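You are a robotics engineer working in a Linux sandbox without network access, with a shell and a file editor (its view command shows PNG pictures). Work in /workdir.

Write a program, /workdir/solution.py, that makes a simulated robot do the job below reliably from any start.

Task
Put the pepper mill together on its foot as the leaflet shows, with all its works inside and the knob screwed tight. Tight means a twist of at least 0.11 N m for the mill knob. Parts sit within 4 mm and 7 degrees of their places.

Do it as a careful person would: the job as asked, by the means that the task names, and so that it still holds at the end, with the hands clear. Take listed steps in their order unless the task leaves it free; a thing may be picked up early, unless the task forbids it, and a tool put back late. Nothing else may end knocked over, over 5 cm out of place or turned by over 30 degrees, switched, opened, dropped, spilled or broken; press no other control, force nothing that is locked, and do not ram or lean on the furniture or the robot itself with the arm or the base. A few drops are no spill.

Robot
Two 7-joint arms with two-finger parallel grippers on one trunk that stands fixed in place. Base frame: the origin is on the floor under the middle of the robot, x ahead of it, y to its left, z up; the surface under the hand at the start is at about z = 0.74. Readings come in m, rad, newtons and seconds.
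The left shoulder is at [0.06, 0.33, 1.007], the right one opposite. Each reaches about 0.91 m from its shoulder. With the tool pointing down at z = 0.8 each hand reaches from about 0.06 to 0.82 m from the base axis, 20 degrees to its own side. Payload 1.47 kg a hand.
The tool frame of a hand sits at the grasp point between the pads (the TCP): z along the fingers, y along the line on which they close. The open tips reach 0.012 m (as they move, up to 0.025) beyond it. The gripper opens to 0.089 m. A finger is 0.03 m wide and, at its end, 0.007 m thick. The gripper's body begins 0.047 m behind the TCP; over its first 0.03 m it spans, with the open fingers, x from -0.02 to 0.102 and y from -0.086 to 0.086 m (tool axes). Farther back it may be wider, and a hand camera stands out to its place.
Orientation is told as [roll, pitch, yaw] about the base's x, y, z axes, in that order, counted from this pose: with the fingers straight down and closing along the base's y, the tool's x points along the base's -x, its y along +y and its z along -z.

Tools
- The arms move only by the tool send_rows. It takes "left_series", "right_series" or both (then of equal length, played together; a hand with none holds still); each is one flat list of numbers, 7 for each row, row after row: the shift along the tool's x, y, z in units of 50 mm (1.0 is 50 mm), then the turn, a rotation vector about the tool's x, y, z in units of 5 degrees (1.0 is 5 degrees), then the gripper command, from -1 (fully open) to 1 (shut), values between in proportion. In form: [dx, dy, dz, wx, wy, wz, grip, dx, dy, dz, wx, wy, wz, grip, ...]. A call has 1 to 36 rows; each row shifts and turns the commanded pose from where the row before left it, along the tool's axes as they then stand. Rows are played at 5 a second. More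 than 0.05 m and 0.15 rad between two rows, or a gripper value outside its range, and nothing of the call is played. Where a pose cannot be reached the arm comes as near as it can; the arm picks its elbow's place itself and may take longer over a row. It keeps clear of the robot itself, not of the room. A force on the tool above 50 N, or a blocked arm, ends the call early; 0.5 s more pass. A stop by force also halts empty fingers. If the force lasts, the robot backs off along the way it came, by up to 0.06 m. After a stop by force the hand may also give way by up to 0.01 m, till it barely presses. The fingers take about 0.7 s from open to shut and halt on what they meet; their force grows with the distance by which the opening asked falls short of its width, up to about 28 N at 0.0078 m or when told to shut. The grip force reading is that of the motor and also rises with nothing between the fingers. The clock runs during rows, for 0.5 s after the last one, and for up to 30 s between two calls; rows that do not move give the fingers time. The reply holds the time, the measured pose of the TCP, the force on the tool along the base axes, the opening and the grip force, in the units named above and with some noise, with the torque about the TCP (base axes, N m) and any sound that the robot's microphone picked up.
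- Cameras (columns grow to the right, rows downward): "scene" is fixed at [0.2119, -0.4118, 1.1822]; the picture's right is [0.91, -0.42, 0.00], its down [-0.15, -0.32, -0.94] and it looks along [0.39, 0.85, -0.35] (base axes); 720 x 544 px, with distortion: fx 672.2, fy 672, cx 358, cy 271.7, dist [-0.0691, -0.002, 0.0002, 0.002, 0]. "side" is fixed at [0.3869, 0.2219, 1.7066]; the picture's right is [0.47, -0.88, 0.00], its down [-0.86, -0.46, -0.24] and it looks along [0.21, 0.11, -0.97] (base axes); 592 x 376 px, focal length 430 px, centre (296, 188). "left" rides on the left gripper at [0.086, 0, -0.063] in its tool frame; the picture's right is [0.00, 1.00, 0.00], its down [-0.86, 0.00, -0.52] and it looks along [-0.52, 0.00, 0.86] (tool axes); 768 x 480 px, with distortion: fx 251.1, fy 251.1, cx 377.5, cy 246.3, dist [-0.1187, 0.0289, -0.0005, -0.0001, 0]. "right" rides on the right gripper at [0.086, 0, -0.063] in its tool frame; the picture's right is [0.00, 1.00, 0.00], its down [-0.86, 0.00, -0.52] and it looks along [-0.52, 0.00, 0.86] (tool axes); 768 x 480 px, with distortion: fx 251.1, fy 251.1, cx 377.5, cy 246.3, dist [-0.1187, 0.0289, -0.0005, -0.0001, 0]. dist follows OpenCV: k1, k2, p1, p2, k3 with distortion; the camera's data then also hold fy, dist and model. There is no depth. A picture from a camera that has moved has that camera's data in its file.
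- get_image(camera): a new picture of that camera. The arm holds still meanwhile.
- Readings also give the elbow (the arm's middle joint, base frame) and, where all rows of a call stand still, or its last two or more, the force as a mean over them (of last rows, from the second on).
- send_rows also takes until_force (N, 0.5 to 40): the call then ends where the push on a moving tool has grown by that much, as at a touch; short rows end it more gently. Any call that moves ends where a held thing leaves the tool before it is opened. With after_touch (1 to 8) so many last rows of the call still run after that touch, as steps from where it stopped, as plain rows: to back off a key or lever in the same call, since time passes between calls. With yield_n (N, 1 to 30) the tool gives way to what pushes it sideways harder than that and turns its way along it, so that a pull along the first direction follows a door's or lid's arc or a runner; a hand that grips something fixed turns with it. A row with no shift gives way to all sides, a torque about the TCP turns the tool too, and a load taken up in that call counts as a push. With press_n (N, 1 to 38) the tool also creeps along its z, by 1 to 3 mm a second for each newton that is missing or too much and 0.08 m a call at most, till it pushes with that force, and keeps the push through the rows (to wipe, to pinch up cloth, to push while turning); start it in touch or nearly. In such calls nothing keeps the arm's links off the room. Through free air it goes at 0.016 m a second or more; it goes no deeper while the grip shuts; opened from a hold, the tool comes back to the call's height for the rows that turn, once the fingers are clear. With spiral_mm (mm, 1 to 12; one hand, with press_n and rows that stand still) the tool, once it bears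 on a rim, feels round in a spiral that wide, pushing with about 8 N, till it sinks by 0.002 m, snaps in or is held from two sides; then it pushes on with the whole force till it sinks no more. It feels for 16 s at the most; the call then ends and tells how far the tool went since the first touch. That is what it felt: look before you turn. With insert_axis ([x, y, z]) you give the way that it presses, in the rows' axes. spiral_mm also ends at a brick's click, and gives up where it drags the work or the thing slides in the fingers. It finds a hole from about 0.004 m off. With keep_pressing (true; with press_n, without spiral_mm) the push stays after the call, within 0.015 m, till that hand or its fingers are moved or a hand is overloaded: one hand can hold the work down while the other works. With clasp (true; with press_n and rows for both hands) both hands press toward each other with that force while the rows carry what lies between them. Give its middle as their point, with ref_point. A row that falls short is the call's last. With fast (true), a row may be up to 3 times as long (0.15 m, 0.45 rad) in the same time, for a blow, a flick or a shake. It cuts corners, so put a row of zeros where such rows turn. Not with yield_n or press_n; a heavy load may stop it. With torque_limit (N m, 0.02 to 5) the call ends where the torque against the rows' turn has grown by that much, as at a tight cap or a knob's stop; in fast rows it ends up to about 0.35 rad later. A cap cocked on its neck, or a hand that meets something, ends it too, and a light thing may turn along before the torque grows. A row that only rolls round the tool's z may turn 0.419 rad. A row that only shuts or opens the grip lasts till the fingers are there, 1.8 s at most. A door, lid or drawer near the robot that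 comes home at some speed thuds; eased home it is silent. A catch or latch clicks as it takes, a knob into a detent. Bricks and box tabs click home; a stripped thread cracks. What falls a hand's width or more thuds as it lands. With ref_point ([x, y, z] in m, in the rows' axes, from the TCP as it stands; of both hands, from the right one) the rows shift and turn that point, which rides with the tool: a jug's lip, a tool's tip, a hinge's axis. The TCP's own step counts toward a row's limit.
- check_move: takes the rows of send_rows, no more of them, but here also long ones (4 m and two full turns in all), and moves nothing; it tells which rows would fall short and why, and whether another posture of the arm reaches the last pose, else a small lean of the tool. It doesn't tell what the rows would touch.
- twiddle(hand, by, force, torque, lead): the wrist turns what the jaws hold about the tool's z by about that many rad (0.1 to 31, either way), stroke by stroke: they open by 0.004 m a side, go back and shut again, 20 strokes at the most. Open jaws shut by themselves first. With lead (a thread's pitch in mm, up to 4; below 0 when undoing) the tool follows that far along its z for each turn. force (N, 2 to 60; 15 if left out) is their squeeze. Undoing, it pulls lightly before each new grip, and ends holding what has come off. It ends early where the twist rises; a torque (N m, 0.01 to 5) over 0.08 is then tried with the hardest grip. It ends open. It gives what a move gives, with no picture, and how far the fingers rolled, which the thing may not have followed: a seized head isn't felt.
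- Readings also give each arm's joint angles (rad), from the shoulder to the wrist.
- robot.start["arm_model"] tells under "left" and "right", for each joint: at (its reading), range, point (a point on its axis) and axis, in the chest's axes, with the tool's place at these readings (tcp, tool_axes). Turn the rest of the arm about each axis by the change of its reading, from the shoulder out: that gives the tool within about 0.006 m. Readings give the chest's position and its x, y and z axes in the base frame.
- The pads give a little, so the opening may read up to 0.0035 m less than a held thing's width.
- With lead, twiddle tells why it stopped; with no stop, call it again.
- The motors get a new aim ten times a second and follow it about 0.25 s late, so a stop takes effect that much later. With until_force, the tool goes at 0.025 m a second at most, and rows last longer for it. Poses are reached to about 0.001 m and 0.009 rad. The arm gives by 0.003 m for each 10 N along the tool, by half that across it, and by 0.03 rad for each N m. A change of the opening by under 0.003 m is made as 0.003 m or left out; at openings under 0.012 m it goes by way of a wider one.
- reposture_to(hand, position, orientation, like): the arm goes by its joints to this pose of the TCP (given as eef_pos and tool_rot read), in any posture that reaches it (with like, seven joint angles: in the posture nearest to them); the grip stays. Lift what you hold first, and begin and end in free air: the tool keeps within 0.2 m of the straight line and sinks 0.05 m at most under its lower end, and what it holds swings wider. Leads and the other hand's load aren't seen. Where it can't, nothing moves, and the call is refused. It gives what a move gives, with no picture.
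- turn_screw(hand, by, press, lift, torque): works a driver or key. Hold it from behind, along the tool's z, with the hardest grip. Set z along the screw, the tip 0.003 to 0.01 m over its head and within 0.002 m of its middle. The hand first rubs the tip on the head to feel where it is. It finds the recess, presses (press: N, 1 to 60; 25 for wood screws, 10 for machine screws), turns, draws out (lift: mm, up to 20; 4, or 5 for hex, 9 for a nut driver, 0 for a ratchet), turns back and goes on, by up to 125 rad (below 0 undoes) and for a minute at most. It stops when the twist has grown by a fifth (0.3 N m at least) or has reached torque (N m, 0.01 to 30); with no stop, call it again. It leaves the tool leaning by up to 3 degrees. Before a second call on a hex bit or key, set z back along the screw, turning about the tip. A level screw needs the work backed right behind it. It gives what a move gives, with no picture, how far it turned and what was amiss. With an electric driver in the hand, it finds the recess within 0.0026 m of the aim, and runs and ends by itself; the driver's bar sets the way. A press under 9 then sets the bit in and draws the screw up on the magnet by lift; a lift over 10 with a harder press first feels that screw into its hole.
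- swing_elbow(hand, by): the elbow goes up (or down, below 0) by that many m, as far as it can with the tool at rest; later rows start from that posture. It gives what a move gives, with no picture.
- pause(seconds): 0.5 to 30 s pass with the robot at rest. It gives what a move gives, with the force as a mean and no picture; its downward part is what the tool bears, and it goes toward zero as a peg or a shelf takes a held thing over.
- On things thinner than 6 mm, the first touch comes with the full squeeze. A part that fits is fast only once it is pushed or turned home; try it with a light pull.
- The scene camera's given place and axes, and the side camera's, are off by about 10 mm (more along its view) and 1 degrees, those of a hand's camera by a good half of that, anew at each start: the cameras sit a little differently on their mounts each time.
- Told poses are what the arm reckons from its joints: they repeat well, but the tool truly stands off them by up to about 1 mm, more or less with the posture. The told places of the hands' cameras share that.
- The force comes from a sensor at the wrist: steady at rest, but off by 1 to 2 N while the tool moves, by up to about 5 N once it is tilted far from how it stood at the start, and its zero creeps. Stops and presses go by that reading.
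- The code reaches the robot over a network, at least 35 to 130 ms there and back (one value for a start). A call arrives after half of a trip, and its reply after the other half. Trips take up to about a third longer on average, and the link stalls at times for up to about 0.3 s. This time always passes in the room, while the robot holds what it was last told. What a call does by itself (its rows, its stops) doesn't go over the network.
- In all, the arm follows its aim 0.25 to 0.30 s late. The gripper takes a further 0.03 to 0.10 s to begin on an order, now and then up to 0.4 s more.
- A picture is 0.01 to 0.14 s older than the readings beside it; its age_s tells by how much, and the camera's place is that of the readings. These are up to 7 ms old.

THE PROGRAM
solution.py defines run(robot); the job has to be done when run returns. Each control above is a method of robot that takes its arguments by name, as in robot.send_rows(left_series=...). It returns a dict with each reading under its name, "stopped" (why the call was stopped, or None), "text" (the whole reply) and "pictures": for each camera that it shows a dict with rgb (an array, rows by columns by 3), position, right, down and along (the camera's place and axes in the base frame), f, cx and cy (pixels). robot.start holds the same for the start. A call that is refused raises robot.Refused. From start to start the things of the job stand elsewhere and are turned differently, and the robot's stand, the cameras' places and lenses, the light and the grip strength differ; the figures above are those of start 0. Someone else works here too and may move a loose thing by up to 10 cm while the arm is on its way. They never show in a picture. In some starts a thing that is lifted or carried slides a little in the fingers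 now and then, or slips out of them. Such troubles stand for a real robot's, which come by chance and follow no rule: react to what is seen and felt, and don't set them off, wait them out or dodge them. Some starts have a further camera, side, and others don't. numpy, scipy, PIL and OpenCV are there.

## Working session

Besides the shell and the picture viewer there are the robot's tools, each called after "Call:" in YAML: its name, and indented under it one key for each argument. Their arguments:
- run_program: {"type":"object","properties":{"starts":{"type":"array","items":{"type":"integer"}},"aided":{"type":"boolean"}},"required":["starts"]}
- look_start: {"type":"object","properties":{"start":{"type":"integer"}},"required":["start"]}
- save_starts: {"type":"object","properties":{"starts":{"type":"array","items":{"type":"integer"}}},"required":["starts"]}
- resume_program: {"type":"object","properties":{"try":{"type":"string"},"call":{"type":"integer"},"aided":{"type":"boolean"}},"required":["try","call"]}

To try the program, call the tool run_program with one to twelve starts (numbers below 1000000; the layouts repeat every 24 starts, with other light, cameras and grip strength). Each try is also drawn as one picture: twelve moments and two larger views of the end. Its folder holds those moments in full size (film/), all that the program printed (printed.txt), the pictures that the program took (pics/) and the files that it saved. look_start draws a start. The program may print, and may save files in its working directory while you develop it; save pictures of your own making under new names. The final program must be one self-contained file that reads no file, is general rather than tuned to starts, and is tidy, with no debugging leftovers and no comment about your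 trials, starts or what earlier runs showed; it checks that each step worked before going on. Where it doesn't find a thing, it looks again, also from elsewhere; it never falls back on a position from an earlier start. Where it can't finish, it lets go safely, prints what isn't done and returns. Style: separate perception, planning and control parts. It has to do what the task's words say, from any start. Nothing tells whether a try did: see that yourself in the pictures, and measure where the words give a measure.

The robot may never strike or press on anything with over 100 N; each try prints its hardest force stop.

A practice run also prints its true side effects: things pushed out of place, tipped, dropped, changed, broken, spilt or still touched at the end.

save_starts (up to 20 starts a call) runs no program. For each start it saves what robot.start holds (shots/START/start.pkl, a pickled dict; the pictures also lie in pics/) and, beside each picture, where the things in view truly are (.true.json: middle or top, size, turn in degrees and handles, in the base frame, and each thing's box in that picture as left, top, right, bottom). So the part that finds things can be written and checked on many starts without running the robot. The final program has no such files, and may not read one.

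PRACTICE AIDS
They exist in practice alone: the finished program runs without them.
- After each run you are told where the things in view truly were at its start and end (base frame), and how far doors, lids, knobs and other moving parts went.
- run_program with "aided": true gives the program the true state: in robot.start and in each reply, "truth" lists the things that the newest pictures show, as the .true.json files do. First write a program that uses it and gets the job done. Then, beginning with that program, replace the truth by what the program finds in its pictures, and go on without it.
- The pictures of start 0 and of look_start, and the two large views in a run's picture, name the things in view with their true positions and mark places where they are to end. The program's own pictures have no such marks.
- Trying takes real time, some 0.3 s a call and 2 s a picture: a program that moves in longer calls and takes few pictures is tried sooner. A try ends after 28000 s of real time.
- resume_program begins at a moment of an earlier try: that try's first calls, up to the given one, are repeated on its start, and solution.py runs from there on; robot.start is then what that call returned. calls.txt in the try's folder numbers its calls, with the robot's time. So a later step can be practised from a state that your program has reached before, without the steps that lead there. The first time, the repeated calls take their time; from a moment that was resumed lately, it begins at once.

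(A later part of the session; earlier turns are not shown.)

```bash
cd /workdir && cat dev/src/40_job.py
```

```text
# ======================================================================================
# The job
# ======================================================================================

# Where each hand waits, with the joint angles of a posture that leaves the arm room on all sides.
LEFT_HOME = np.array([0.45, 0.45, 1.06, 0, -30 * DEG]), (-0.3, -0.25, 0, 2.05, 0, 1.35, 2.3)
RIGHT_HOME = np.array([0.36, -0.56, 1.05, 0, -75 * DEG]), (-0.65, -0.35, 0, 2.15, 0, 1.35, -2.5)
# Poses from which the camera sees the whole bench, and further ones for when something does not show well.
SURVEY = np.array([(0.64, 0.48, 1, 0, -30), (0.62, 0.42, 1, 25, -90), (0.63, 0.05, 1, 0, -70),
                   (0.62, 0.05, 1, -20, -160), (0.63, 0.28, 1, -20, -180), (0.61, 0.50, 1, -20, -200),
                   (0.62, 0.18, 1, 15, -270)]) * [1, 1, 1, DEG, DEG]
SURVEYS = (SURVEY, SURVEY[::-1] + [0.05, 0.1, 0, 0, 15 * DEG], SURVEY + [-0.06, -0.1, 0, 0, -20 * DEG])
TRIES_PER_PART = 7


class Job:
    """The steps of the job. Each checks its outcome and raises Trouble if that is not as it should be."""

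    def __init__(self, robot):
        self.left, self.right = Arm(robot, 'left'), Arm(robot, 'right')
        self.hand = self.left  # the one that is at work
        self.scene, self.room = Scene(), None
        self.least_surveys = 1
        self.part, self.load = None, None  # what the hand holds, and its body in the tool's frame
        self.mishaps = []  # poses of the hand at which a step went wrong
        self.way_to_foot = []  # how the right hand has come to the foot

    # ---- Looking and getting about ----

    def look(self):
        return self.left.look(self.scene.setting)

    def held(self):
        """The held part's body in the room."""
        return self.load.carried(self.hand.pose[:3], self.hand.axes)

    def planner(self, arm):
        return Planner(arm.kinematics, self.room)

    def plan(self, goals, work=(), gap=None, without=()):
        """The hand's best plan for one of the goals; those that went wrong before cost more."""
        for goal, pose in itertools.product(goals, self.mishaps):
            goal.cost += (np.abs(goal.poses[0] - pose) < [0.04, 0.04, 1, 10 * DEG, 25 * DEG]).all()
        return self.planner(self.hand).plan(
            self.hand.aim, self.hand.joints, goals, self.scene.others(*work, *without),
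            [self.scene.bodies[part] for part in work], gap or self.hand.gap, self.load)

    def lift(self):
        """Raises the hand a little; at the mill, until it and its load are off the shaft."""
        hand, way = self.hand, 0.03
        lowest = self.held().lowest if self.part else hand.pose[2] - 0.03
        if FOOT in self.scene.bodies and np.hypot(*(hand.pose[:2] - self.scene.foot_base[:2])) < 0.04:
            way = max(way, self.scene.foot_base[2] + SHAFT_TOP + 0.015 - lowest)
        with suppress(OutOfReach):
            hand.move(shifted(hand.aim, up=way), step=0.01)

    def fly(self, pose):
        """Goes to a pose over everything on the bench, or as near to it as the arm reaches."""
        hand = self.hand
        if self.part:
            pose = shifted(pose, up=max(np.linalg.norm(self.load.base) + self.load.shape.radius - 0.06, 0))
        corners = [np.r_[hand.aim[:2], pose[2], hand.aim[3:]]] if hand.aim[2] < pose[2] - 0.03 else []
        with suppress(OutOfReach):
            hand.move(*hand.kinematics.within_reach(dense([hand.aim, *corners, pose], step=0.025)[1:]), step=0.03)

    def look_around(self, pose):
        self.fly(pose)
        view = self.look()
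        if self.part:
            view.disregard(self.held())
        return view

    def inspect(self, part):
        """Looks at a part from close by and from all sides, to tell how it lies."""
        views = []
        for goals in viewing_goals(self.hand.kinematics, self.scene.bodies[part])[::-1]:
            plan = self.plan(goals)
            if plan:
                self.hand.travel(plan.route)
                views.append(self.look())
        if views:
            self.scene.settle(part, views)

    def survey(self):
        """Finds all parts and what else stands on the bench, looking from more places while one is in doubt."""
        scene, views = self.scene, []
        for count, poses in enumerate(SURVEYS, 1):
            views += [self.look_around(pose) for pose in poses]
            if scene.find_all(views, self.part) and scene.next_part and count >= self.least_surveys:
                break
        if FOOT not in (*scene.bodies, self.part):
            raise Trouble('the foot is not to be found')
        self.room = Room(scene.setting.bench, *bench_relief(views, scene.others()), earlier=self.room)
        if not self.part and scene.next_part in scene.bodies and scene.on_shaft(scene.next_part):
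            self.inspect(scene.next_part)

    def start_afresh(self):
        """Brings both hands from wherever they are to their places over the bench."""
        hand = self.hand
        if hand.command == 1:
            hand.open_to(0)
            if not (self.part and hand.holds(self.part.grip_width)):
                self.let_go()
        if hand is self.right:
            self.unload()
        self.release_foot()
        if hand.pose[2] < SURVEY[0, 2]:
            self.lift()
            self.fly(np.r_[hand.aim[:2], LEFT_HOME[0][2], hand.aim[3:]])
        self.hand = self.left
        self.right.reposture(*RIGHT_HOME)
        self.left.reposture(*LEFT_HOME)

    # ---- Taking and setting down ----

    def grasp_plan(self, part, leans, without=()):
        body = self.scene.bodies[part]
        goals = (grasp_goals(self.hand.kinematics, part, body, leans) if body.upright
                 else righting_goals(self.hand.kinematics, part, body))
        return self.plan(goals, [part], part.grip_width + JAW_ROOM, without)

    def grip(self, part, pose):
        """Feels down to a pose and shuts the jaws on a part."""
        hand = self.hand
        if hand.feel(pose, force=8, step=3 * MM):
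            hand.move(shifted(hand.aim, up=1.5 * MM))
        hand.open_to(0)
        if not hand.holds(part.grip_width):
            raise Trouble(f'what is between the fingers is not as wide as the {part.name}')

    def take(self, part, plan):
        """Grasps and lifts a part, measuring it twice more on the way down."""
        hand, scene, (over, grasp) = self.hand, self.scene, plan.goal.poses
        scene.bodies[part] = plan.goal.detail
        hand.open_to(part.grip_width + JAW_ROOM)
        hand.travel(plan.route)
        views = [self.look()]
        grasp = grasp_pose(part, scene.locate(part, views), *grasp[3:])
        scene.unsure.add(part)
        hand.move(np.r_[grasp[:2], over[2], grasp[3:]])
        if hand.feel(shifted(grasp, up=0.01), force=8, step=5 * MM):
            raise Trouble(f'the hand met something on its way down to the {part.name}')
        self.grip(part, grasp_pose(part, scene.locate(part, [*views, self.look()]), *grasp[3:]))
        self.part, self.load = part, scene.pick_up(part, self.look())
        self.lift()

    def let_go(self):
        self.hand.open_to(self.hand.gap + JAW_ROOM)
        self.part, self.load = None, None

    def unload(self):
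        """Lowers what the hand holds onto whatever is under it."""
        if self.part:
            down = shifted(self.hand.aim, up=self.scene.setting.bench - self.held().lowest)
            self.hand.follow(dense([self.hand.aim, down], 5 * MM)[1:], until_force=4)
            self.let_go()

    def set_down(self, spots):
        """Stands the held part on one of the spots, feeling for the bench."""
        hand, part = self.hand, self.part
        plan = self.plan(setting_down_goals(self.hand.kinematics, self.load, hand.gap, spots))
        if not plan:
            raise Trouble(f'there is no place to put the {part.name} down')
        hand.travel(plan.route)
        _, down, away = plan.goal.poses
        if not hand.feel(shifted(down, up=8 * MM), force=4, step=5 * MM):
            hand.feel(shifted(down, up=-4 * MM), force=3, step=MM)
        self.scene.bodies[part] = standing(part.shape, plan.goal.detail, self.scene.setting.bench)
        self.let_go()
        hand.move(away)

    def set_aside(self, away_from):
        self.set_down(resting_places(self.planner(self.hand), self.part, self.scene.others(), away_from))

    def fetch(self, part):
        """Takes a part the way it is needed, first standing it up or making room if that is not possible."""
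        for _ in range(6):
            if part not in self.scene.bodies:
                raise Trouble(f'the {part.name} is not to be found')
            if part in self.scene.unsure and not self.scene.on_shaft(part):
                self.inspect(part)
            plan = self.scene.bodies[part].upright and self.grasp_plan(part, part.leans)
            if plan:
                self.take(part, plan)
                return
            self.make_way(part, self.scene.bodies[part])
        raise Trouble(f'the hand cannot get at the {part.name}')

    def movers(self, part):
        """The parts to move so as to get at one: itself, a neighbour that is in the way alone, or one of several."""
        bodies = self.scene.bodies
        if part is not FOOT or not bodies[part].upright:
            yield part
        near = sorted((other for other in bodies if other not in (part, FOOT)),
                      key=lambda other: np.linalg.norm(bodies[other].middle - bodies[part].middle))[:5]
        if self.grasp_plan(part, ANY_LEAN, without=near):
            yield from (other for other in near if self.grasp_plan(part, ANY_LEAN, without=[other]))
            yield from near

    def make_way(self, part, old):
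        """Stands a part, or failing that one of its neighbours, away from where the old body is."""
        for mover in self.movers(part):
            plan = self.grasp_plan(mover, ANY_LEAN)
            if plan:
                self.take(mover, plan)
                self.set_aside(old)
                if not plan.goal.detail.upright:
                    self.survey()
                return
        self.hand_over(part, old)
        self.survey()

    def hand_over(self, part, old):
        """Has the right hand, going by what the left one has seen, stand a part where that one gets at it."""
        spots = resting_places(self.planner(self.left), part, self.scene.others(part), old)
        self.start_afresh()
        hand = self.hand = self.right
        plan = self.grasp_plan(part, ANY_LEAN)
        if not plan:
            raise Trouble(f'neither hand can get at the {part.name}')
        self.scene.unsure.add(part)
        hand.open_to(part.grip_width + JAW_ROOM)
        hand.travel(plan.route)
        self.grip(part, plan.goal.poses[1])
        self.part, self.load = part, plan.goal.detail.in_tool(hand.pose[:3], hand.axes)
        del self.scene.bodies[part]
        self.lift()
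        self.set_down(spots)
        self.start_afresh()

    def site_mill(self):
        """Stands the bare foot where both hands can work at it, first clearing that place if need be."""
        hand, scene = self.hand, self.scene
        for _ in PARTS:
            foot, loose = scene.bodies[FOOT], {part: scene.bodies[part] for part in PARTS[1:] if part in scene.bodies}
            sites = mill_sites(self.planner(hand), self.planner(self.right), hand.aim, hand.joints, foot, loose)
            if not len(sites) or np.array_equal(sites[0], foot.base):
                return
            crowding = [part for part, body in loose.items() if crowds(body, sites[0])]
            if not crowding:
                self.fetch(FOOT)
                self.set_down([site for site in sites if not any(crowds(body, site) for body in scene.others())])
                return
            self.make_way(crowding[0], on_mill(FOOT.shape, sites[0]))

    # ---- Putting parts on the shaft ----

    def underside(self):
        """How high the held part's underside is over the foot's."""
        return self.held().base[2] - self.scene.foot_base[2]

    def look_past_load(self):
        """Measures the mill, and how the held part sits in the fingers."""
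        view = self.look()
        self.scene.locate(FOOT, [view], [self.held()])
        self.load = self.scene.locate_held(view, self.load)

    def bring_over_shaft(self, goals):
        """Centres the held part over the shaft by sight, and returns the hand's yaw."""
        plan = self.plan(goals(self.hand.kinematics, self.part, self.load, self.scene.foot_base), [FOOT])
        if not plan:
            raise Trouble(f'the {self.part.name} cannot be brought over the shaft')
        self.hand.travel(plan.route)
        self.look_past_load()
        yaw = plan.goal.poses[0][4]
        self.hand.move(upright_pose(self.load, self.scene.foot_base + (SHAFT_TOP + 0.02) * UP, yaw))
        return yaw

    def sink(self, goal):
        """Lowers the held part until it bears on something, slowly wherever it may."""
        hand, top = self.hand, max([35 * MM] + [part.seat + part.shape.height for part in self.scene.fitted])
        for height, step in ((SHAFT_TOP - 14 * MM, 0.6 * MM), (top + 7 * MM, 3 * MM), (goal, 0.6 * MM)):
            way = self.underside() - max(height, goal)
            if way > MM and hand.feel(shifted(hand.aim, up=-way), force=2.5 if step < MM else 5, step=step):
                return

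    def lower_to_seat(self, yaw):
        """Threads the held part down the shaft; where it catches, stirs it and tries a little to the side."""
        hand, part, height = self.hand, self.part, SHAFT_TOP + 7 * MM
        for offset in PROBES:
            hand.move(upright_pose(self.load, self.scene.foot_base + offset + height * UP, yaw), step=5 * MM)
            for _ in range(4):
                self.sink(part.seat - 6 * MM)
                height = self.underside()
                if height > part.seat + 3.5 * MM:
                    hand.stir()
                if not part.seat + 3.5 * MM < self.underside() < height - 2 * MM:
                    break
            self.look_past_load()
            if np.hypot(*(self.held().base - self.scene.foot_base)[:2]) > 7 * MM:
                raise Trouble(f'the {part.name} is not on the shaft')
            if self.underside() < part.seat + part.slack:
                return
            height = self.underside() + 3 * MM
            hand.move(shifted(hand.aim, up=3 * MM))
        raise Trouble(f'the {part.name} does not go down to its seat')

    def start_knob(self, yaw):
        """Sets the knob on the shaft and gives it a first turn, until the mill's weight hangs on it."""
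        hand = self.hand
        for offset in PROBES[[0, 1, 3, 5]]:
            hand.move(upright_pose(self.load, self.scene.foot_base + offset + (SHAFT_TOP + 7 * MM) * UP, yaw))
            unloaded = hand.force[2]
            hand.feel(shifted(hand.aim, up=-0.014), force=3, step=MM)
            base = self.load.carried(hand.aim[:3], hand.aim_axes).base
            for angles in np.split(np.linspace(yaw, yaw - FIRST_TURN, 41)[1:], 4):
                hand.press([np.r_[upright_pose(self.load, base, angle)[:2], hand.aim[2:4], angle] for angle in angles])
                if self.held().base[2] < base[2] - 4 * MM:
                    raise Trouble('the knob has slid off the shaft')
            hand.move(shifted(hand.aim, up=3 * MM), step=MM)
            if hand.force[2] < unloaded - 1.5:
                hand.move(shifted(hand.aim, up=-2.5 * MM), step=MM)
                return
            hand.move(shifted(hand.aim, up=4 * MM))
            self.look_past_load()
        raise Trouble('the knob does not take the thread')

    def fit(self, part):
        """Puts a part on the mill and sees that it stays there."""
        self.fetch(part)
        if part is KNOB:
            self.start_knob(self.bring_over_shaft(knob_goals))
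        else:
            self.lower_to_seat(self.bring_over_shaft(threading_goals))
        self.let_go()
        self.hand.move(withdrawn(self.hand.aim))
        self.scene.confirm_seat(part, self.look())

    # ---- Tightening ----

    def hold_foot(self):
        """Takes the foot with the right hand, so that the mill does not turn with its knob."""
        right, goals = self.right, holding_goals(self.right.kinematics, self.scene.foot_base)
        plan = self.planner(right).plan(
            right.aim, right.joints, goals, self.scene.others(FOOT), [self.scene.bodies[FOOT]], WIDEST_GAP)
        if not plan:
            raise Trouble('the right hand cannot reach the foot')
        self.way_to_foot = [right.aim, *plan.route, *dense(plan.goal.poses, step=0.01)[1:]]
        right.open_to(WIDEST_GAP)
        right.travel(plan.route)
        for pose in plan.goal.poses[1:]:
            if right.feel(pose, force=6, step=5 * MM):
                raise Trouble('the right hand met something on its way to the foot')
        right.open_to(0)
        if not right.holds(2 * FOOT.shape.radius):
            raise Trouble('the right hand has missed the foot')

    def release_foot(self):
        """Takes the right hand back the way it came."""
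        right, way, self.way_to_foot = self.right, self.way_to_foot, []
        if way:
            right.open_to(WIDEST_GAP)
            right.move(*way[np.linalg.norm(np.array(way) - right.aim, axis=1).argmin()::-1], step=0.03)

    def screw_home(self):
        """Runs the knob down, turns on with the hardest grip, and checks that it then stands the test twist.

        The first stop alone proves too little, because the chatter of the jaws on the knob counts as twist.
        """
        if any(self.hand.twiddle(31, TEST_TWIST) for _ in range(4)):
            for _ in range(3):
                self.hand.twiddle(8, MOST_TWIST, squeeze=60)
            if any(self.hand.twiddle(2, TEST_TWIST) for _ in range(3)):
                return
        raise Trouble('the knob does not get tight')

    def tighten_knob(self):
        hand, scene, planned = self.hand, self.scene, self.scene.foot_base
        plan = self.plan(tightening_goals(self.hand.kinematics, planned), [FOOT], KNOB.grip_width + JAW_ROOM)
        if not plan:
            raise Trouble('the hand cannot get at the knob')
        hand.open_to(KNOB.grip_width + JAW_ROOM)
        hand.travel(plan.route)
        scene.locate(FOOT, [self.look()])
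        self.hold_foot()
        scene.locate(FOOT, [self.look()])
        over, grasp = (shifted(pose, scene.foot_base - planned) for pose in plan.goal.poses)
        hand.move(over)
        if hand.feel(grasp, force=6, step=5 * MM):
            raise Trouble('the hand met something on its way down to the knob')
        self.screw_home()
        hand.open_to(KNOB.grip_width + JAW_ROOM)
        hand.move(withdrawn(hand.aim))
        self.release_foot()
        scene.confirm_knob(self.look())

    # ---- The whole ----

    def work(self, setbacks):
        """Does all that is still to do, from whatever state it finds; the more setbacks, the longer it looks."""
        self.least_surveys = 1 + setbacks // 2
        self.start_afresh()
        self.survey()
        if self.part:
            self.set_aside(self.held())
            self.survey()
        if not self.scene.fitted:
            self.site_mill()
        for part in PARTS[1 + len(self.scene.fitted):]:
            self.fit(part)
        self.tighten_knob()

    def give_up(self):
        self.unload()
        self.start_afresh()


def run(robot):
    """Does the job; after each setback, looks at everything anew and goes on from there."""
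    job, tries = Job(robot), Counter()
    while tries[len(job.scene.fitted)] < TRIES_PER_PART:
        try:
            job.work(tries[len(job.scene.fitted)])
            return
        except (Trouble, robot.Refused) as trouble:
            print(f'Setback: {trouble}.')
            tries[len(job.scene.fitted)] += 1
            job.mishaps.append(job.hand.aim)
    with suppress(Trouble, robot.Refused):
        job.give_up()
    left = [f'the {part.name} is not fitted' for part in PARTS[1 + len(job.scene.fitted):]]
    print('Not done: ' + ', '.join([*left, 'the knob is not tight']) + '.')
```

```bash
cd /workdir && cat dev/src/20_planning.py
```

```text
# ======================================================================================
# Planning
# ======================================================================================

LEAST_CLEARANCE = 4 * MM
JAW_ROOM = 16 * MM
ANY_LEAN = (0, SLANT, 20 * DEG, -20 * DEG, -40 * DEG)
RIGHTING_LEANS = np.array([-72, -66, -60, -50, -35, -20, 0, 15, 28, 40, 43, 46]) * DEG
SETTING_SPANS = np.array([(-78, 56), (-71, 50), (-62, 46), (-52, 39)]) * DEG
FIRST_TURN = 280 * DEG
# Where to try a part that does not slide on at once, from where it was aimed.
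PROBES = np.vstack([np.zeros(3), 2.2 * MM * heading(np.arange(6) * 60 * DEG)])
# Where the wrist is, from the TCP, and how far from the shoulder it goes with the elbow still bent.
WRIST_BEHIND, WRIST_BESIDE, EASY_STRETCH = 0.247, 0.076, 0.633
# Spheres that cover the forearm: how far back from the wrist, how far to the side, and the radius.
FOREARM = np.array([(270, 0, 68), (205, -8, 66), (165, 25, 55), (120, 58, 42), (80, 70, 40), (40, 72, 42), (0, 65, 50),
                    (0, 20, 54), (0, -25, 54)]) * MM


class Kinematics:
    """Foresees an arm's joints along paths, many at a time."""

    def __init__(self, start, side):
        model, chest = start['arm_model'][side], np.array(start['chest axes']).T
        self.rest, self.limits = np.array(model['at']), np.array(model['range'])
        self.points = np.array(model['point']) @ chest.T + start['chest position']
        self.directions = unit(np.array(model['axis']) @ chest.T)
        self.tcp = chest @ model['tcp'] + start['chest position']
        self.tool = Rotation.from_matrix(chest @ np.array(model['tool_axes']).T).as_matrix()
        self.crosses = np.cross(np.eye(3), self.directions[:, None])
        self.shoulder, self.mirror = self.points[0], 1 if side == 'left' else -1

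    def chain(self, joints):
        """A point on each joint's axis and its direction, the TCP and the tool's axes."""
        spin, shift = np.tile(np.eye(3), (len(joints), 1, 1)), np.zeros((len(joints), 3))
        points, directions = np.empty((2, len(joints), 7, 3))
        for index, cross in enumerate(self.crosses):
            points[:, index], directions[:, index] = spin @ self.points[index] + shift, spin @ self.directions[index]
            angle = (joints[:, index] - self.rest[index])[:, None, None]
            spin = spin @ (np.eye(3) + np.sin(angle) * cross + (1 - np.cos(angle)) * (cross @ cross))
            shift = points[:, index] - spin @ self.points[index]
        return points, directions, spin @ self.tcp + shift, spin @ self.tool

    def towards(self, joints, poses):
        """The least change of the joints that brings the tool to poses nearby, and how far it misses them."""
        wanted = tool_axes(poses)
        for _ in range(3):
            points, directions, tcp, axes = self.chain(joints)
            error = np.c_[poses[:, :3] - tcp, 0.15 * np.cross(axes, wanted, axis=1).sum(2)]
            slopes = np.concatenate([np.cross(directions, tcp[:, None] - points), 0.3 * directions], 2)
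            pull = np.linalg.solve(slopes.transpose(0, 2, 1) @ slopes + 2e-4 * np.eye(6), error[..., None])
            joints = np.clip(joints + (slopes @ pull)[..., 0], *self.limits.T)
        return joints, np.linalg.norm(error, axis=1)

    def follow(self, joints, paths):
        """For each pose of each path: the joints, how far they are from any limit, and spheres that cover the arm."""
        joints, track, misses = np.broadcast_to(joints, (len(paths), 7)), [], []
        for poses in paths.transpose(1, 0, 2):
            joints, miss = self.towards(joints, poses)
            track.append(joints)
            misses.append(miss)
        track, misses = np.stack(track, 1), np.stack(misses, 1)
        to_limit = np.minimum(track - self.limits[:, 0], self.limits[:, 1] - track).min(2) - 0.05
        ease = np.min([to_limit, track[..., 3] - 0.55, np.abs(track[..., 5]) - 0.25, 1 - misses / 0.002], 0)
        points, directions, _, _ = self.chain(track.reshape(-1, 7))
        elbow, wrist, forearm, across = points[:, 3], points[:, 5], directions[:, 4], self.mirror * directions[:, 5]
        forearm = forearm * np.sign((forearm * (wrist - elbow)).sum(1, keepdims=True))
        covers = [(elbow, 0.095), (points[:, 6], 0.05), ((wrist + points[:, 6]) / 2, 0.055)]
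        covers += [(wrist - back * forearm + side * across, radius) for back, side, radius in FOREARM]
        spheres = np.stack([np.c_[centre, np.full(len(centre), radius)] for centre, radius in covers], 1)
        return track, ease, spheres.reshape(*paths.shape[:2], -1, 4)

    def within_reach(self, poses):
        """Poses drawn level towards the shoulder where the wrist would be too far from it."""
        poses, along = poses.copy(), tool_axes(poses)[:, :, 2]
        for _ in range(3):
            way = poses[:, :3] - WRIST_BEHIND * along - self.shoulder
            stretch = np.hypot((way * along).sum(1), np.linalg.norm(np.cross(way, along), axis=1) - WRIST_BESIDE)
            poses[:, :2] -= np.maximum(stretch - EASY_STRETCH, 0)[:, None] * unit(way[:, :2])
        return poses

    def drawn_in(self, pose):
        """A pose near to a given one at which the arm is at ease: not stretched, not wound up, the fingers down."""
        bearing, excess = self.bearing(pose[:3]), max(np.hypot(*(pose[:3] - self.shoulder)[:2]) - 0.55, 0)
        return np.r_[pose[:3] - excess * heading(bearing), 0, bearing - np.clip(bearing - pose[4], 35 * DEG, 325 * DEG)]

    def bearing(self, point):
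        """The yaw from the shoulder to a point."""
        return np.arctan2(*(point - self.shoulder)[1::-1])

    def yaws(self, point):
        """The yaws that the wrist allows over a point."""
        return self.bearing(point) - np.arange(5, 360, 10) * DEG


def hand_spheres(gap, held=None):
    """Spheres (x, y, z, radius) in the tool's frame that cover the hand, and those of its fingers and load."""
    hand = [(0, y, -70, 24) for y in (-28, 0, 28)] + [(0, y, z, 38) for y in (-14, 14) for z in (-110, -140)]
    hand += [(0, 0, z, 48) for z in (-180, -220, -255, -285)]
    hand += [(-36, 0, -99, 26), (50, 0, -110, 9), (68, 0, -99, 9)]
    hand += [(92, y, -81, 18) for y in (-8, 8)]
    inner, tip, fingers = gap / 2 / MM, fingertip(gap) / MM, []
    for side in (-1, 1):
        hand += [(0, side * (inner + 22), -62, 20), (0, side * (inner + 10), -38, 17)]
        fingers += [(x, side * (inner + 3.5), tip - 4, 4.5) for x in (-11, -4, 4, 11)]
        fingers += [(x, side * (inner + 6), tip - z, 7) for x in (-9, 0, 9) for z in (15, 27, 39)]
    fingers = np.array(fingers) * MM
    if held:
        points = held.shape.surface[0][::12] @ held.axes.T + held.base
        fingers = np.vstack([fingers, np.c_[points, np.full(len(points), 3 * MM)]])
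    return np.array(hand) * MM, fingers


def carried(spheres, poses):
    """Spheres of the tool's frame in the room, for each pose."""
    centres = spheres[:, :3] @ np.swapaxes(tool_axes(poses), -1, -2) + poses[..., None, :3]
    return np.concatenate([centres, np.broadcast_to(spheres[:, 3:], (*centres.shape[:-1], 1))], -1)


def posts(body):
    """Upright cylinders (radius, height), standing on the bench, that cover a body."""
    if not body.upright:
        return [(body.spread, body.highest - body.lowest)]
    corners = body.shape.start[body.shape.start[:, 0] > 0]
    sizes = np.digitize(corners[:, 0], (4 * MM, 18 * MM), right=True)
    return [corners[sizes == size].max(0) for size in np.unique(sizes)]


class Room:
    """The distance to the nearest thing on the bench, for every place over it."""

    def __init__(self, bench, top, heights, earlier=None):
        if earlier:  # a thing is no higher than it was seen to be at most before
            heights = np.where(earlier.heights > 0, np.minimum(earlier.heights, heights), heights)
        self.bench, self.top, self.heights = bench, top, heights
        self.cells, self.levels = bench_grid(CELL), np.arange(0, 0.45, CELL)
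        self.fixed = ndimage.distance_transform_edt(self.levels >= heights[..., None]).astype(np.float32) * CELL
        self.before_edge = np.maximum(ndimage.distance_transform_edt(~top & (heights == 0)) - 0.5, 0) * CELL

    def field(self, bodies):
        """The distances with these bodies on the bench as well."""
        distance = self.fixed.copy()
        for body in bodies:
            level = np.linalg.norm((self.cells - body.middle)[..., :2], axis=2)
            near = level < 0.16
            for radius, height in posts(body):
                distance[near] = np.minimum(distance[near], np.hypot(np.maximum(level[near] - radius, 0)[:, None],
                                                                     np.maximum(self.levels - height, 0)))
        return distance

    def gaps(self, field, spheres):
        index = (spheres[..., :3] - self.cells[0, 0] - self.bench * UP) / CELL
        return ndimage.map_coordinates(field, np.moveaxis(index, -1, 0), order=1, mode='nearest') - spheres[..., 3]

    def clearance(self, field, spheres, fingers=None):
        """The least gap to any thing; all but the fingers also keep off the bench itself."""
        index = np.moveaxis(spheres[..., :2] - self.cells[0, 0, :2], -1, 0) / CELL
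        before_edge = ndimage.map_coordinates(self.before_edge, index, order=1, mode='nearest')
        to_bench = np.hypot(before_edge, np.maximum(spheres[..., 2] - self.bench, 0)) - spheres[..., 3]
        least = np.minimum(self.gaps(field, spheres), to_bench + np.clip(to_bench, 0, 0.01)).min(-1)
        return least if fingers is None else np.minimum(least, self.gaps(field, fingers).min(-1))

    def spots(self, bodies, to_things, to_edge):
        """Places on the bench at least so far from all things and from its edge, and how much room each has."""
        space = self.field(bodies)[..., 0]
        free = (space >= to_things) & (ndimage.distance_transform_edt(self.top) * CELL >= to_edge)
        free[:, 1::2] = False
        return self.cells[free] + self.bench * UP, space[free]


def dense(waypoints, step=0.02):
    """Poses along straight lines, close enough together to be played as rows."""
    poses = [waypoints[0][None]]
    for start, goal in zip(waypoints, waypoints[1:]):
        way = goal - start
        count = int(np.ceil(max(np.linalg.norm(way[:3]), 0.2 * np.hypot(*way[3:])) / step - 1e-9))
        poses.append(np.linspace(start, goal, max(count, 1) + 1)[1:])
    return np.vstack(poses)


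def padded(paths):
    """Paths as one array, the shorter ones staying at their last pose."""
    length = max(map(len, paths))
    return np.array([np.vstack([path, np.tile(path[-1], (length - len(path), 1))]) for path in paths])


@dataclass
class Goal:
    """Poses to pass at the end of a route, close to the work, and what it costs to choose them."""
    poses: list
    cost: float = 0.0
    detail: object = None  # what the goal is about: the body to take or the spot to set it on


@dataclass
class Plan:
    """A chosen goal and the poses that lead to its first one."""
    goal: Goal
    route: np.ndarray
    cost: float


class Planner:
    """Chooses among goals, and finds a way there on which arm, hand and load touch nothing."""

    def __init__(self, kinematics, room):
        self.kinematics, self.room = kinematics, room

    def routes(self, start, end):
        """Straight, over the bench at several heights, round a corner, and drawn in to where there is room to turn."""
        def raised(height):
            return [np.r_[pose[:2], max(pose[2], self.room.bench + height), pose[3:]] for pose in (start, end)]

        yield dense([start, end])
        up, over = raised(0.24)
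        near, far = sorted((up, over), key=lambda pose: pose[0])
        corner = np.r_[near[0], far[1], (up + over)[2:] / 2]
        drawn_in = [self.kinematics.drawn_in(pose) for pose in (up, over)]
        for stops in (raised(0.07), raised(0.13), [up, over], [up, corner, over], [up, *drawn_in, over]):
            route = dense([start, *stops, end])
            route = np.vstack([route[:1], self.kinematics.within_reach(route[1:-1]), route[-1:]])
            yield route if np.linalg.norm(np.diff(route[:, :3], axis=0), axis=1).max() < 0.04 else dense(route)

    def open_goals(self, goals, field, hand, fingers):
        """The goals at which the hand alone is clear and not far out of reach."""
        if not goals:
            return []
        poses = padded([dense(goal.poses) for goal in goals])
        clearance = self.room.clearance(field, carried(hand, poses), carried(fingers, poses)).min(1)
        flat = poses.reshape(-1, 5)
        excess = np.abs(self.kinematics.within_reach(flat) - flat).reshape(len(goals), -1).max(1)
        return [goal for goal, free in zip(goals, (clearance > LEAST_CLEARANCE) & (excess < 0.03)) if free]

    def rate(self, joints, goals, routes, near_field, far_field, hand, fingers):
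        """The cost of each goal with its route; inf where something is touched or a joint runs out.

        A hand that starts close to a thing or to a limit is given a few steps to get away from it.
        """
        approach, close = padded(routes), padded([dense(goal.poses) for goal in goals])
        paths, split = np.concatenate([approach, close], 1), approach.shape[1]
        _, ease, arm = self.kinematics.follow(joints, paths)
        spheres, tips = np.concatenate([arm, carried(hand, paths)], 2), carried(fingers, paths)
        on_way = self.room.clearance(far_field, spheres[:, :split], tips[:, :split])
        at_work = self.room.clearance(near_field, spheres[:, split:], tips[:, split:]).min(1)
        leaving = np.maximum(1 - np.arange(paths.shape[1]) / 4, 0)
        on_way = (on_way + np.maximum(0.02 - on_way[:, :1], 0) * leaving[:split]).min(1)
        ease = (ease + np.maximum(0.1 - ease[:, :1], 0) * leaving).min(1)
        elbow_low = np.maximum(self.kinematics.shoulder[2] + 0.15 - arm[:, -1, 0, 2], 0)
        costs = (np.maximum(1 - on_way / 0.03, 0) ** 2 * 4 + np.maximum(1 - at_work / 0.025, 0) ** 2 * 4
                 + np.maximum(1 - ease / 0.3, 0) ** 2 * 3 + elbow_low * 5
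                 + [goal.cost + 0.01 * len(route) for goal, route in zip(goals, routes)])
        return np.where((np.minimum(on_way, at_work) > LEAST_CLEARANCE) & (ease > 0), costs, np.inf)

    def plan(self, pose, joints, goals, bodies, work, gap, held=None):
        """The best plan from a pose and its joint angles, or None.

        The route keeps clear of the bodies and of the work; the goal's own poses only of the bodies.
        """
        near_field, far_field = self.room.field(bodies), self.room.field([*bodies, *work])
        hand, fingers = hand_spheres(gap, held)
        options = [(goal, route) for goal in self.open_goals(goals, near_field, hand, fingers)
                   for route in self.routes(pose, goal.poses[0])]
        plans = []
        for first in range(0, len(options), 200):
            goals, routes = zip(*options[first:first + 200])
            costs = self.rate(joints, goals, routes, near_field, far_field, hand, fingers)
            plans += [Plan(goal, route[1:], cost) for goal, route, cost in zip(goals, routes, costs) if cost < np.inf]
        return min(plans, key=lambda plan: plan.cost, default=None)


def viewing_goals(kinematics, body):
    """For each of four sides of a body, poses from which the camera sees it from close by."""
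    top = np.r_[body.middle[:2], body.highest]
    stances = list(itertools.product((0.05, 0.09, 0.17), (0, SLANT, -SLANT)))
    return [[Goal([np.r_[top + rise * UP, lean, yaw]], abs(index - 4) / 4 + 12 * rise + abs(lean))
             for index, yaw in enumerate(yaws) for rise, lean in stances]
            for yaws in np.split(kinematics.yaws(top), 4)]


def grasp_pose(part, body, lean, yaw):
    """The pose at which the fingers' lowest corner stands on the axis of an upright part.

    A fallen part is taken as near to their other corner as may be, since that one is the lowest when it is stood up.
    """
    point, inward = body.base + part.grip_height * body.axis, FINGER_HALF_WIDTH / (2 if part is FOOT else 1)
    depth = fingertip(part.grip_width)
    if not body.upright:
        point, overlap = body.base + (part.girth or part.shape.height / 2) * body.axis, 0.15 * part.grip_width / 2
        room = point[2] - body.lowest - 1.5 * MM - overlap * np.cos(lean)
        inward, depth = FINGER_HALF_WIDTH - np.clip(room / max(abs(np.sin(lean)), 0.01), 0, 22 * MM), depth - overlap
    if body.lying:
        yaw += wrapped(2 * (np.arctan2(body.axis[1], body.axis[0]) - yaw)) / 2
    return pose_placing(np.array([np.sign(lean) * inward, 0, depth]), point, lean, yaw)


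def grasp_goal(part, body, lean, yaw, cost):
    """A grasp, reached from a pose at which the fingers are over the part."""
    grasp = grasp_pose(part, body, lean, yaw)
    fingers = body.base[2] + part.grip_height if body.upright else max(body.base[2], body.lowest)
    return Goal([shifted(grasp, up=body.highest + 0.045 - fingers), grasp], cost, body)


def grasp_goals(kinematics, part, body, leans):
    """Grasps of an upright part, the first leans preferred."""
    return [grasp_goal(part, body, lean, yaw, 0.4 * rank)
            for (rank, lean), yaw in itertools.product(enumerate(leans), kinematics.yaws(body.middle))]


def righting_goals(kinematics, part, body):
    """Grasps of a fallen part, the better the more upright and the more gently the hand can then set it down."""
    goals, yaws = [], kinematics.yaws(body.middle)
    if body.lying:
        yaws = yaws[0] - (yaws[0] - np.arctan2(body.axis[1], body.axis[0]) + np.array([0, np.pi])) % (2 * np.pi)
    for sign, lean, yaw in itertools.product((1, -1) if part.reversible else (1,), RIGHTING_LEANS, yaws):
        either = Body(body.shape, body.middle, sign * body.axis)
        grasp = grasp_pose(part, either, lean, yaw)
        held = either.in_tool(grasp[:3], tool_axes(grasp))
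        cost = min(roughness(held, part.grip_width, setting_lean) for setting_lean in setting_leans(held))
        goals.append(grasp_goal(part, either, lean, yaw, cost + strain(lean)))
    return goals


def strain(lean):
    """The cost of a lean that brings the hand's body close to the bench."""
    return (lean / (70 * DEG)) ** 4


def setting_leans(held):
    """The leans at which to set a held body down: the one that stands it upright, or the nearest that may do."""
    return np.unique(np.clip(upright_lean(held), *SETTING_SPANS.T))


def depths(held, gap, lean):
    """How far a held body and how far the opened hand reach down under the TCP."""
    axes, (hand, _) = tool_axes(np.array([0, 0, 0, lean, 0])), hand_spheres(gap + JAW_ROOM)
    fingers = FINGER_HALF_WIDTH * abs(np.sin(lean)) + (fingertip(gap + JAW_ROOM) + MM) * np.cos(lean)
    return -held.carried(np.zeros(3), axes).lowest, max(fingers, (hand[:, 3] - hand[:, :3] @ axes[2]).max() + 4 * MM)


def roughness(held, gap, lean):
    """The cost of letting go of a body at a lean: it may drop, be tilted, or if squat even tip back."""
    (body, hand), tilt = depths(held, gap, lean), abs(upright_lean(held) - lean)
    tipping = max(tilt - 50 * DEG, 0) * (held.shape.height < 1.5 * held.shape.radius)
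    return tilt / (8 * DEG) + tipping / (2 * DEG) + max(hand - body, 0) / (4 * MM) + strain(lean)


def upright_lean(held):
    """The lean of the hand at which a held body is upright."""
    return np.arctan2(-held.axis[0], -held.axis[2])


def upright_pose(held, base, yaw):
    """The pose at which a held body stands upright with its underside at a place."""
    return pose_placing(held.base, base, upright_lean(held), yaw)


def threading_goals(kinematics, part, held, foot_base):
    """Ways to bring a held part over the shaft, down to its seat, and the hand away again."""
    goals = []
    for yaw in kinematics.yaws(foot_base):
        over = upright_pose(held, foot_base + (SHAFT_TOP + 0.025) * UP, yaw)
        seated = upright_pose(held, foot_base + part.seat * UP, yaw)
        goals.append(Goal([shifted(over, back=0.025 * np.sin(over[3])), over, seated, withdrawn(seated)]))
    return goals


def withdrawn(pose):
    """Where the open hand goes from a part that it has set on the shaft."""
    return shifted(pose, up=0.07) if abs(pose[3]) < 15 * DEG else shifted(pose, up=0.02, back=0.06)


def setting_down_goals(kinematics, held, gap, spots):
    """Poses at which a held body, as upright as may be, or else the hand touches the bench at one of the spots."""
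    goals = []
    for (rank, spot), lean in itertools.product(enumerate(spots), setting_leans(held)):
        height, cost = spot[2] + max(depths(held, gap, lean)), 0.05 * rank + roughness(held, gap, lean)
        for yaw in kinematics.yaws(spot)[1::3]:
            pose = np.r_[pose_placing(held.middle, spot, lean, yaw)[:2], height, lean, yaw]
            goals.append(Goal([shifted(pose, up=0.03), pose, shifted(pose, up=0.06)], cost, spot))
    return goals


def holding_goals(kinematics, foot_base):
    """Poses in which the other hand takes the foot from the side, its body over the bench, its camera off the head."""
    goals = []
    for yaw in kinematics.bearing(foot_base) - np.pi + np.arange(25, 86, 6) * DEG:
        hold = shifted(np.r_[foot_base, -68 * DEG, yaw], up=29 * MM, back=-13 * MM)
        goals.append(Goal([shifted(hold, back=-0.08, up=0.04), shifted(hold, back=-0.05, up=0.01), hold]))
    return goals


def crowds(body, sites):
    """Whether a body stands too near to each of the sites for the mill to be built there."""
    return np.linalg.norm((sites - body.middle)[..., :2], axis=-1) < body.spread + 0.05


def holding_room(holder, site):
    """About how many ways the other hand has to take the foot at a site with room to spare."""
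    poses = np.array([goal.poses for goal in holding_goals(holder.kinematics, site)])
    clearance = holder.room.clearance(holder.room.fixed, carried(hand_spheres(WIDEST_GAP)[0], poses)).min(1)
    return (np.clip(clearance / 0.02, 0, 1) ** 2).sum()


def grasping_room(worker, pose, joints, part, body, others, sites):
    """About how many ways to take a part are left if the mill stands at each of the sites."""
    room, kinematics = worker.room, worker.kinematics
    field, (hand, fingers) = room.field(others), hand_spheres(part.grip_width + JAW_ROOM)
    goals = worker.open_goals(grasp_goals(kinematics, part, body, {*part.leans, SLANT}), field, hand, fingers)
    if not goals:
        return np.zeros(len(sites))
    paths = padded([np.vstack([kinematics.within_reach(dense([pose, goal.poses[0]])), goal.poses]) for goal in goals])
    _, ease, arm = kinematics.follow(joints, paths)
    spheres = np.concatenate([arm[:, -1], carried(hand, paths[:, -1])], 1)
    spheres = spheres[(ease[:, -1] > 0.05) & (room.clearance(field, spheres) > LEAST_CLEARANCE)]
    beside = np.linalg.norm(spheres[None, :, :, :2] - sites[:, None, None, :2], axis=3) - FOOT.shape.radius
    above = spheres[..., 2] - room.bench - SHAFT_TOP
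    gaps = np.hypot(np.maximum(beside, 0), np.maximum(above, 0)) - spheres[..., 3]
    return np.clip(gaps.min(2) / 0.03, 0, 1).sum(1)


def mill_sites(worker, holder, pose, joints, foot, loose):
    """The best places for the mill: both hands reach it, it is in the way of no grasp, and little has to be moved."""
    sites, _ = worker.room.spots([], 0.05, 0.052)
    if foot.upright:
        sites = np.vstack([foot.base, sites])
    from_worker, from_holder = (np.hypot(*(sites - arm.kinematics.shoulder)[:, :2].T) for arm in (worker, holder))
    sites = sites[(np.abs(from_worker - 0.53) < 0.11) & (np.abs(from_holder - 0.65) < 0.12)]
    way = np.linalg.norm(sites - foot.base, axis=1)
    cost = 0.5 * (way > 0) + way + [12 / (0.1 + holding_room(holder, site)) ** 2 for site in sites]
    for index, (part, body) in enumerate(loose.items()):
        ways = grasping_room(worker, pose, joints, part, body, list(loose.values())[index + 1:], sites)
        blocking = 4 / (1 + ways) ** 2
        cost += np.where(crowds(body, sites) & (way > 0), 1.2, blocking - blocking.min(initial=4))
    return sites[np.argsort(cost)[:6]]


def knob_goals(kinematics, part, held, foot_base):
    """Like threading, at the yaws from which the wrist has room for the knob's first turn."""
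    goals = []
    for yaw in kinematics.yaws(foot_base)[:9]:
        over, on = (upright_pose(held, foot_base + (SHAFT_TOP + rise) * UP, yaw) for rise in (0.025, 0))
        goals.append(Goal([over, on, upright_pose(held, foot_base + SHAFT_TOP * UP, yaw - FIRST_TURN)]))
    return goals


def tightening_goals(kinematics, foot_base):
    """Grasps of the knob that has just been started, at the yaws that leave the wrist room both ways."""
    knob = on_mill(KNOB.shape, foot_base, SHAFT_TOP - 1.5 * MM)
    return grasp_goals(kinematics, KNOB, knob, KNOB.leans)[10:26]


def resting_places(planner, part, bodies, old):
    """Roomy places, away from an old one, from which a part can be taken the way it is needed."""
    spots, space = planner.room.spots([*bodies, old], part.shape.radius + 0.025, part.shape.radius + 0.03)
    reach, way = (np.hypot(*(spots - point)[:, :2].T) for point in (planner.kinematics.shoulder, old.middle))
    score = np.minimum(space, 0.09) - np.maximum(np.abs(reach - 0.54) - 0.08, 0) - 0.1 * way - (way < 0.08)
    field, (hand, fingers), chosen = planner.room.field(bodies), hand_spheres(part.grip_width + JAW_ROOM), []
    for spot in spots[np.argsort(-score)[:400]]:
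        if len(chosen) < 5 and all(np.linalg.norm(spot - other) > 0.03 for other in chosen):
            goals = grasp_goals(planner.kinematics, part, standing(part.shape, spot, spot[2]), part.leans)
            if len(planner.open_goals(goals, field, hand, fingers)) >= 6:
                chosen.append(spot)
    return chosen
```

```bash
cd /workdir && sed -n 30,125p dev/src/10_perception.py; cat dev/replay.py dev/mkresume2.py dev/sum.sh dev/ed.py
```

```text
    """A picture from the hand's camera, with the place of the hand that took it."""

    def __init__(self, picture, setting, tcp, tool, gap):
        self.rgb, self.setting, self.tcp, self.tool, self.gap = picture['rgb'], setting, tcp, tool, gap
        self.told_eye = np.array(picture['position'], float)
        self.told_axes = Rotation.from_matrix(np.array([picture[k] for k in ('right', 'down', 'along')]).T).as_matrix()
        self.lens = np.array([[picture['f'], 0, picture['cx']],
                              [0, picture.get('fy', picture['f']), picture['cy']], [0, 0, 1]])
        self.distortion = np.array(picture.get('dist', np.zeros(5)), float)
        self.remount(setting.mount)

    def remount(self, mount):
        self.eye = self.told_eye + self.told_axes @ mount[:3]
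        self.axes = self.told_axes @ turn(mount[3:])
        self.__dict__.pop('clear', None)

    def project(self, points):
        local = (points - self.eye) @ self.axes
        x, y = np.moveaxis(local[..., :2] / np.maximum(local[..., 2:], 1e-6), -1, 0)
        k1, k2, p1, p2, k3 = self.distortion
        square = np.minimum(x * x + y * y, 4.0)
        gain = 1 + square * (k1 + square * (k2 + square * k3))
        bent = np.stack([x * gain + 2 * p1 * x * y + p2 * (square + 2 * x * x),
                         y * gain + 2 * p2 * x * y + p1 * (square + 2 * y * y)], -1)
        return np.clip(bent * self.lens.diagonal()[:2] + self.lens[:2, 2], -9999, 9999)

    @cached_property
    def clear(self):
        """1 where the picture shows the room, 0 on its rim and where the hand is in the way."""
        mask = np.zeros(self.rgb.shape[:2], np.float32)
        mask[4:-4, 4:-4] = 1
        inner, tip = self.gap / 2, fingertip(self.gap)
        boxes = [((-0.015, 0.015), (inner, inner + 0.008), (-0.05, tip)),
                 ((-0.015, 0.015), (inner, inner + 0.016), (-0.05, tip - 0.01)),
                 ((-0.018, 0.018), (inner, inner + 0.044), (-0.07, tip - 0.04)),
                 ((-0.024, 0.024), (0, 0.06), (-0.07, -0.045))]
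        for box, side in itertools.product(boxes, (-1, 1)):
            corners = np.array(list(itertools.product(*box))) * [1, side, 1] @ self.tool.T + self.tcp
            cv2.fillConvexPoly(mask, cv2.convexHull(self.project(corners).round().astype(np.int32)), 0)
        return cv2.erode(mask, np.ones((7, 7)))

    def disregard(self, body):
        """Counts the part of the picture that a body covers as not showing the room."""
        pixels = self.project(body.shape.surface[0] @ body.axes.T + body.base)
        cv2.fillConvexPoly(self.clear, cv2.convexHull(pixels.round().astype(np.int32)), 0)

    def shows(self, points, others=()):
        """Which points are in the picture, hidden neither by the hand nor by the other bodies."""
        seen = sample(self.clear, self.project(points)) > 0.5
        for other in others:
            seen[seen] = ~other.hides(points[seen], self.eye)
        return seen

    @cached_property
    def tone(self):
        return np.log(cv2.GaussianBlur(self.rgb.astype(np.float32), (0, 0), 0.7) + 12)

    @cached_property
    def gradients(self):
        across, down = (cv2.Sobel(self.tone, cv2.CV_32F, *order, scale=1 / 8) for order in ((1, 0), (0, 1)))
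        return np.dstack([(across * across).mean(2), (across * down).mean(2), (down * down).mean(2)])

    @cached_property
    def bare(self):
        """1 where the picture shows bare bench: its tint, and no edge."""
        tinted = np.linalg.norm(chroma(cv2.GaussianBlur(self.tone, (0, 0), 0.8)) - self.setting.tint, axis=2) < 0.035
        smooth = cv2.GaussianBlur(self.gradients[..., 0] + self.gradients[..., 2], (0, 0), 0.8) < 0.04 ** 2
        return (tinted & smooth).astype(np.float32)

    @cached_property
    def bench_tone(self):
        bare = self.tone[::4, ::4][self.bare[::4, ::4] > 0]
        return self.setting.tint + np.median(bare if len(bare) else self.tone)

    def edge(self, pixels, normals):
        """Strength of the edges at pixels, as far as they run across the given normals."""
        xx, xy, yy = np.moveaxis(sample(self.gradients, pixels), -1, 0)
        x, y = np.moveaxis(normals, -1, 0)
        return np.sqrt(np.maximum((x * x - y * y) * (xx - yy) + 4 * x * y * xy, 0))


def outline(view, body, others=()):
    """The visible edges of a body: their points, their pixels and their normals in the picture."""
    spacing = 2 * np.linalg.norm(body.middle - view.eye) / view.lens[0, 0]
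    points, tangents = body.shape.contour((view.eye - body.base) @ body.axes, spacing)
    points, tangents = points @ body.axes.T + body.base, tangents @ body.axes.T
    seen = view.shows(points, (body, *others))
    points, tangents = points[seen], tangents[seen]
    pixels = view.project(points)
    return points, pixels, unit((view.project(points + 1e-4 * tangents) - pixels)[:, ::-1] * [1, -1])


def pixel_shifts(view, body, points, moves):
    """How far each of a body's points goes in the picture with each of the moves."""
    flow = moves[:, None, :3] + np.cross(moves[:, None, 3:], points - body.middle)
    return (view.project(points + 0.01 * flow) - view.project(points)) / 0.01
"""replay.py RUN : runs the present source on a recorded try; gives REPLAY hooks"""
import sys; sys.path.insert(0,'/workdir/dev')
from ld import *
class End(BaseException): pass
class Fake:
    class Refused(Exception): pass
    def __init__(s,run,until=10**9): s.C=calls(run); s.start=s.C[0][2]; s.n=0; s.until=until
    def __getattr__(s,name):
        def call(**kw):
            s.n+=1
            if s.n>=len(s.C) or s.n>s.until: raise End('end')
            n,k,r=s.C[s.n]
            if n!=name: raise End(f'deviates at {s.n}: {name} for {n}')
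            if isinstance(r,str): raise s.Refused(r)
            return r
        return call
def replay(run,until=10**9,hook=None,own=True):
    """own: with the source of that try"""
    src=open(f'/workdir/runs/{run}/solution.py').read().split('# ---- development recorder')[0] if own else ''.join(open(f).read() for f in sorted(glob.glob('/workdir/dev/src/*.py')))
    g=sys.modules['__main__'].__dict__; exec(compile(src,'sol','exec'),g)
    robot=Fake(run,until); J=[]; V={}
    old=g['Job'].__init__
    def init(s,r): J.append(s); old(s,r)
    g['Job'].__init__=init
    ol=g['Arm'].look
    def look(s,*a): v=ol(s,*a); V[robot.n]=v; v.truth=robot.C[robot.n][2].get('truth'); v.load=J[0].load; v.part=J[0].part; v.bodies=dict(J[0].scene.bodies); return v
    g['Arm'].look=look
    if hook: hook(g,robot)
    try: g['run'](robot)
    except (End,Exception) as e: print('replay:',repr(e)[:80])
    return J[0],V,robot
def save(ims,name,cols=4): cv2.imwrite(f'/workdir/pics/{name}.png',tile(ims,cols))
"""mkresume2.py RUN CALL : solution.py = present source; the job begins with the calibration and fitted parts of that call"""
import sys; sys.path.insert(0,'/workdir/dev')
from replay import *
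J,V,R=replay(sys.argv[1],int(sys.argv[2])); s=J.scene
src='\n\n'.join(open(f).read() for f in sorted(glob.glob('/workdir/dev/src/*.py')))
src+=f'''
_init=Job.__init__
def _resumed(job,robot):
    _init(job,robot); s=job.scene; s.setting.mount,s.setting.bench,s.setting.tint,s.setting.known=np.array({s.setting.mount.tolist()}),{float(s.setting.bench)},np.array({s.setting.tint.tolist()}),True
    s.fitted=list(PARTS[1:{1+len(s.fitted)}])
Job.__init__=_resumed
'''+open('/workdir/dev/rec.py').read()
open('/workdir/solution.py','w').write(src)
#!/bin/sh
# sum.sh RUN... : short story of a try
for r in "$@"; do echo "== $r"
grep -v "plan\|locate\|load \[\|felt\|standing\|held truth" /workdir/runs/$r/out.txt | sed 's/sunk to seat/S/; s/ at \[.*//; s/pressed.*/P/; s/onshaft [a-z ]*/O /; s/the twist at the wrist rose to the torque asked for//; s/array//g; s/  */ /g; s/(.[a-z ]*., ([^)]*), 0, \[[^]]*\], 0),* *//g; s/, None, None//g; s/truth None None//; s/missing \[\] //' | cut -c1-260 | awk '{if ($2=="take"||$2=="TROUBLE"||$2=="survey") printf "\n%s", $1; $1=""; printf "%s", $0}'; echo; done
def sub(f,a,b):
    p='/workdir/dev/src/'+f if not f.startswith('/') else f; s=open(p).read(); assert s.count(a)==1,(f,a,s.count(a)); open(p,'w').write(s.replace(a,b))
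def between(f,a,b,new):
    p='/workdir/dev/src/'+f if not f.startswith('/') else f; s=open(p).read(); i=s.index(a); j=s.index(b,i); open(p,'w').write(s[:i]+new+s[j:])
```

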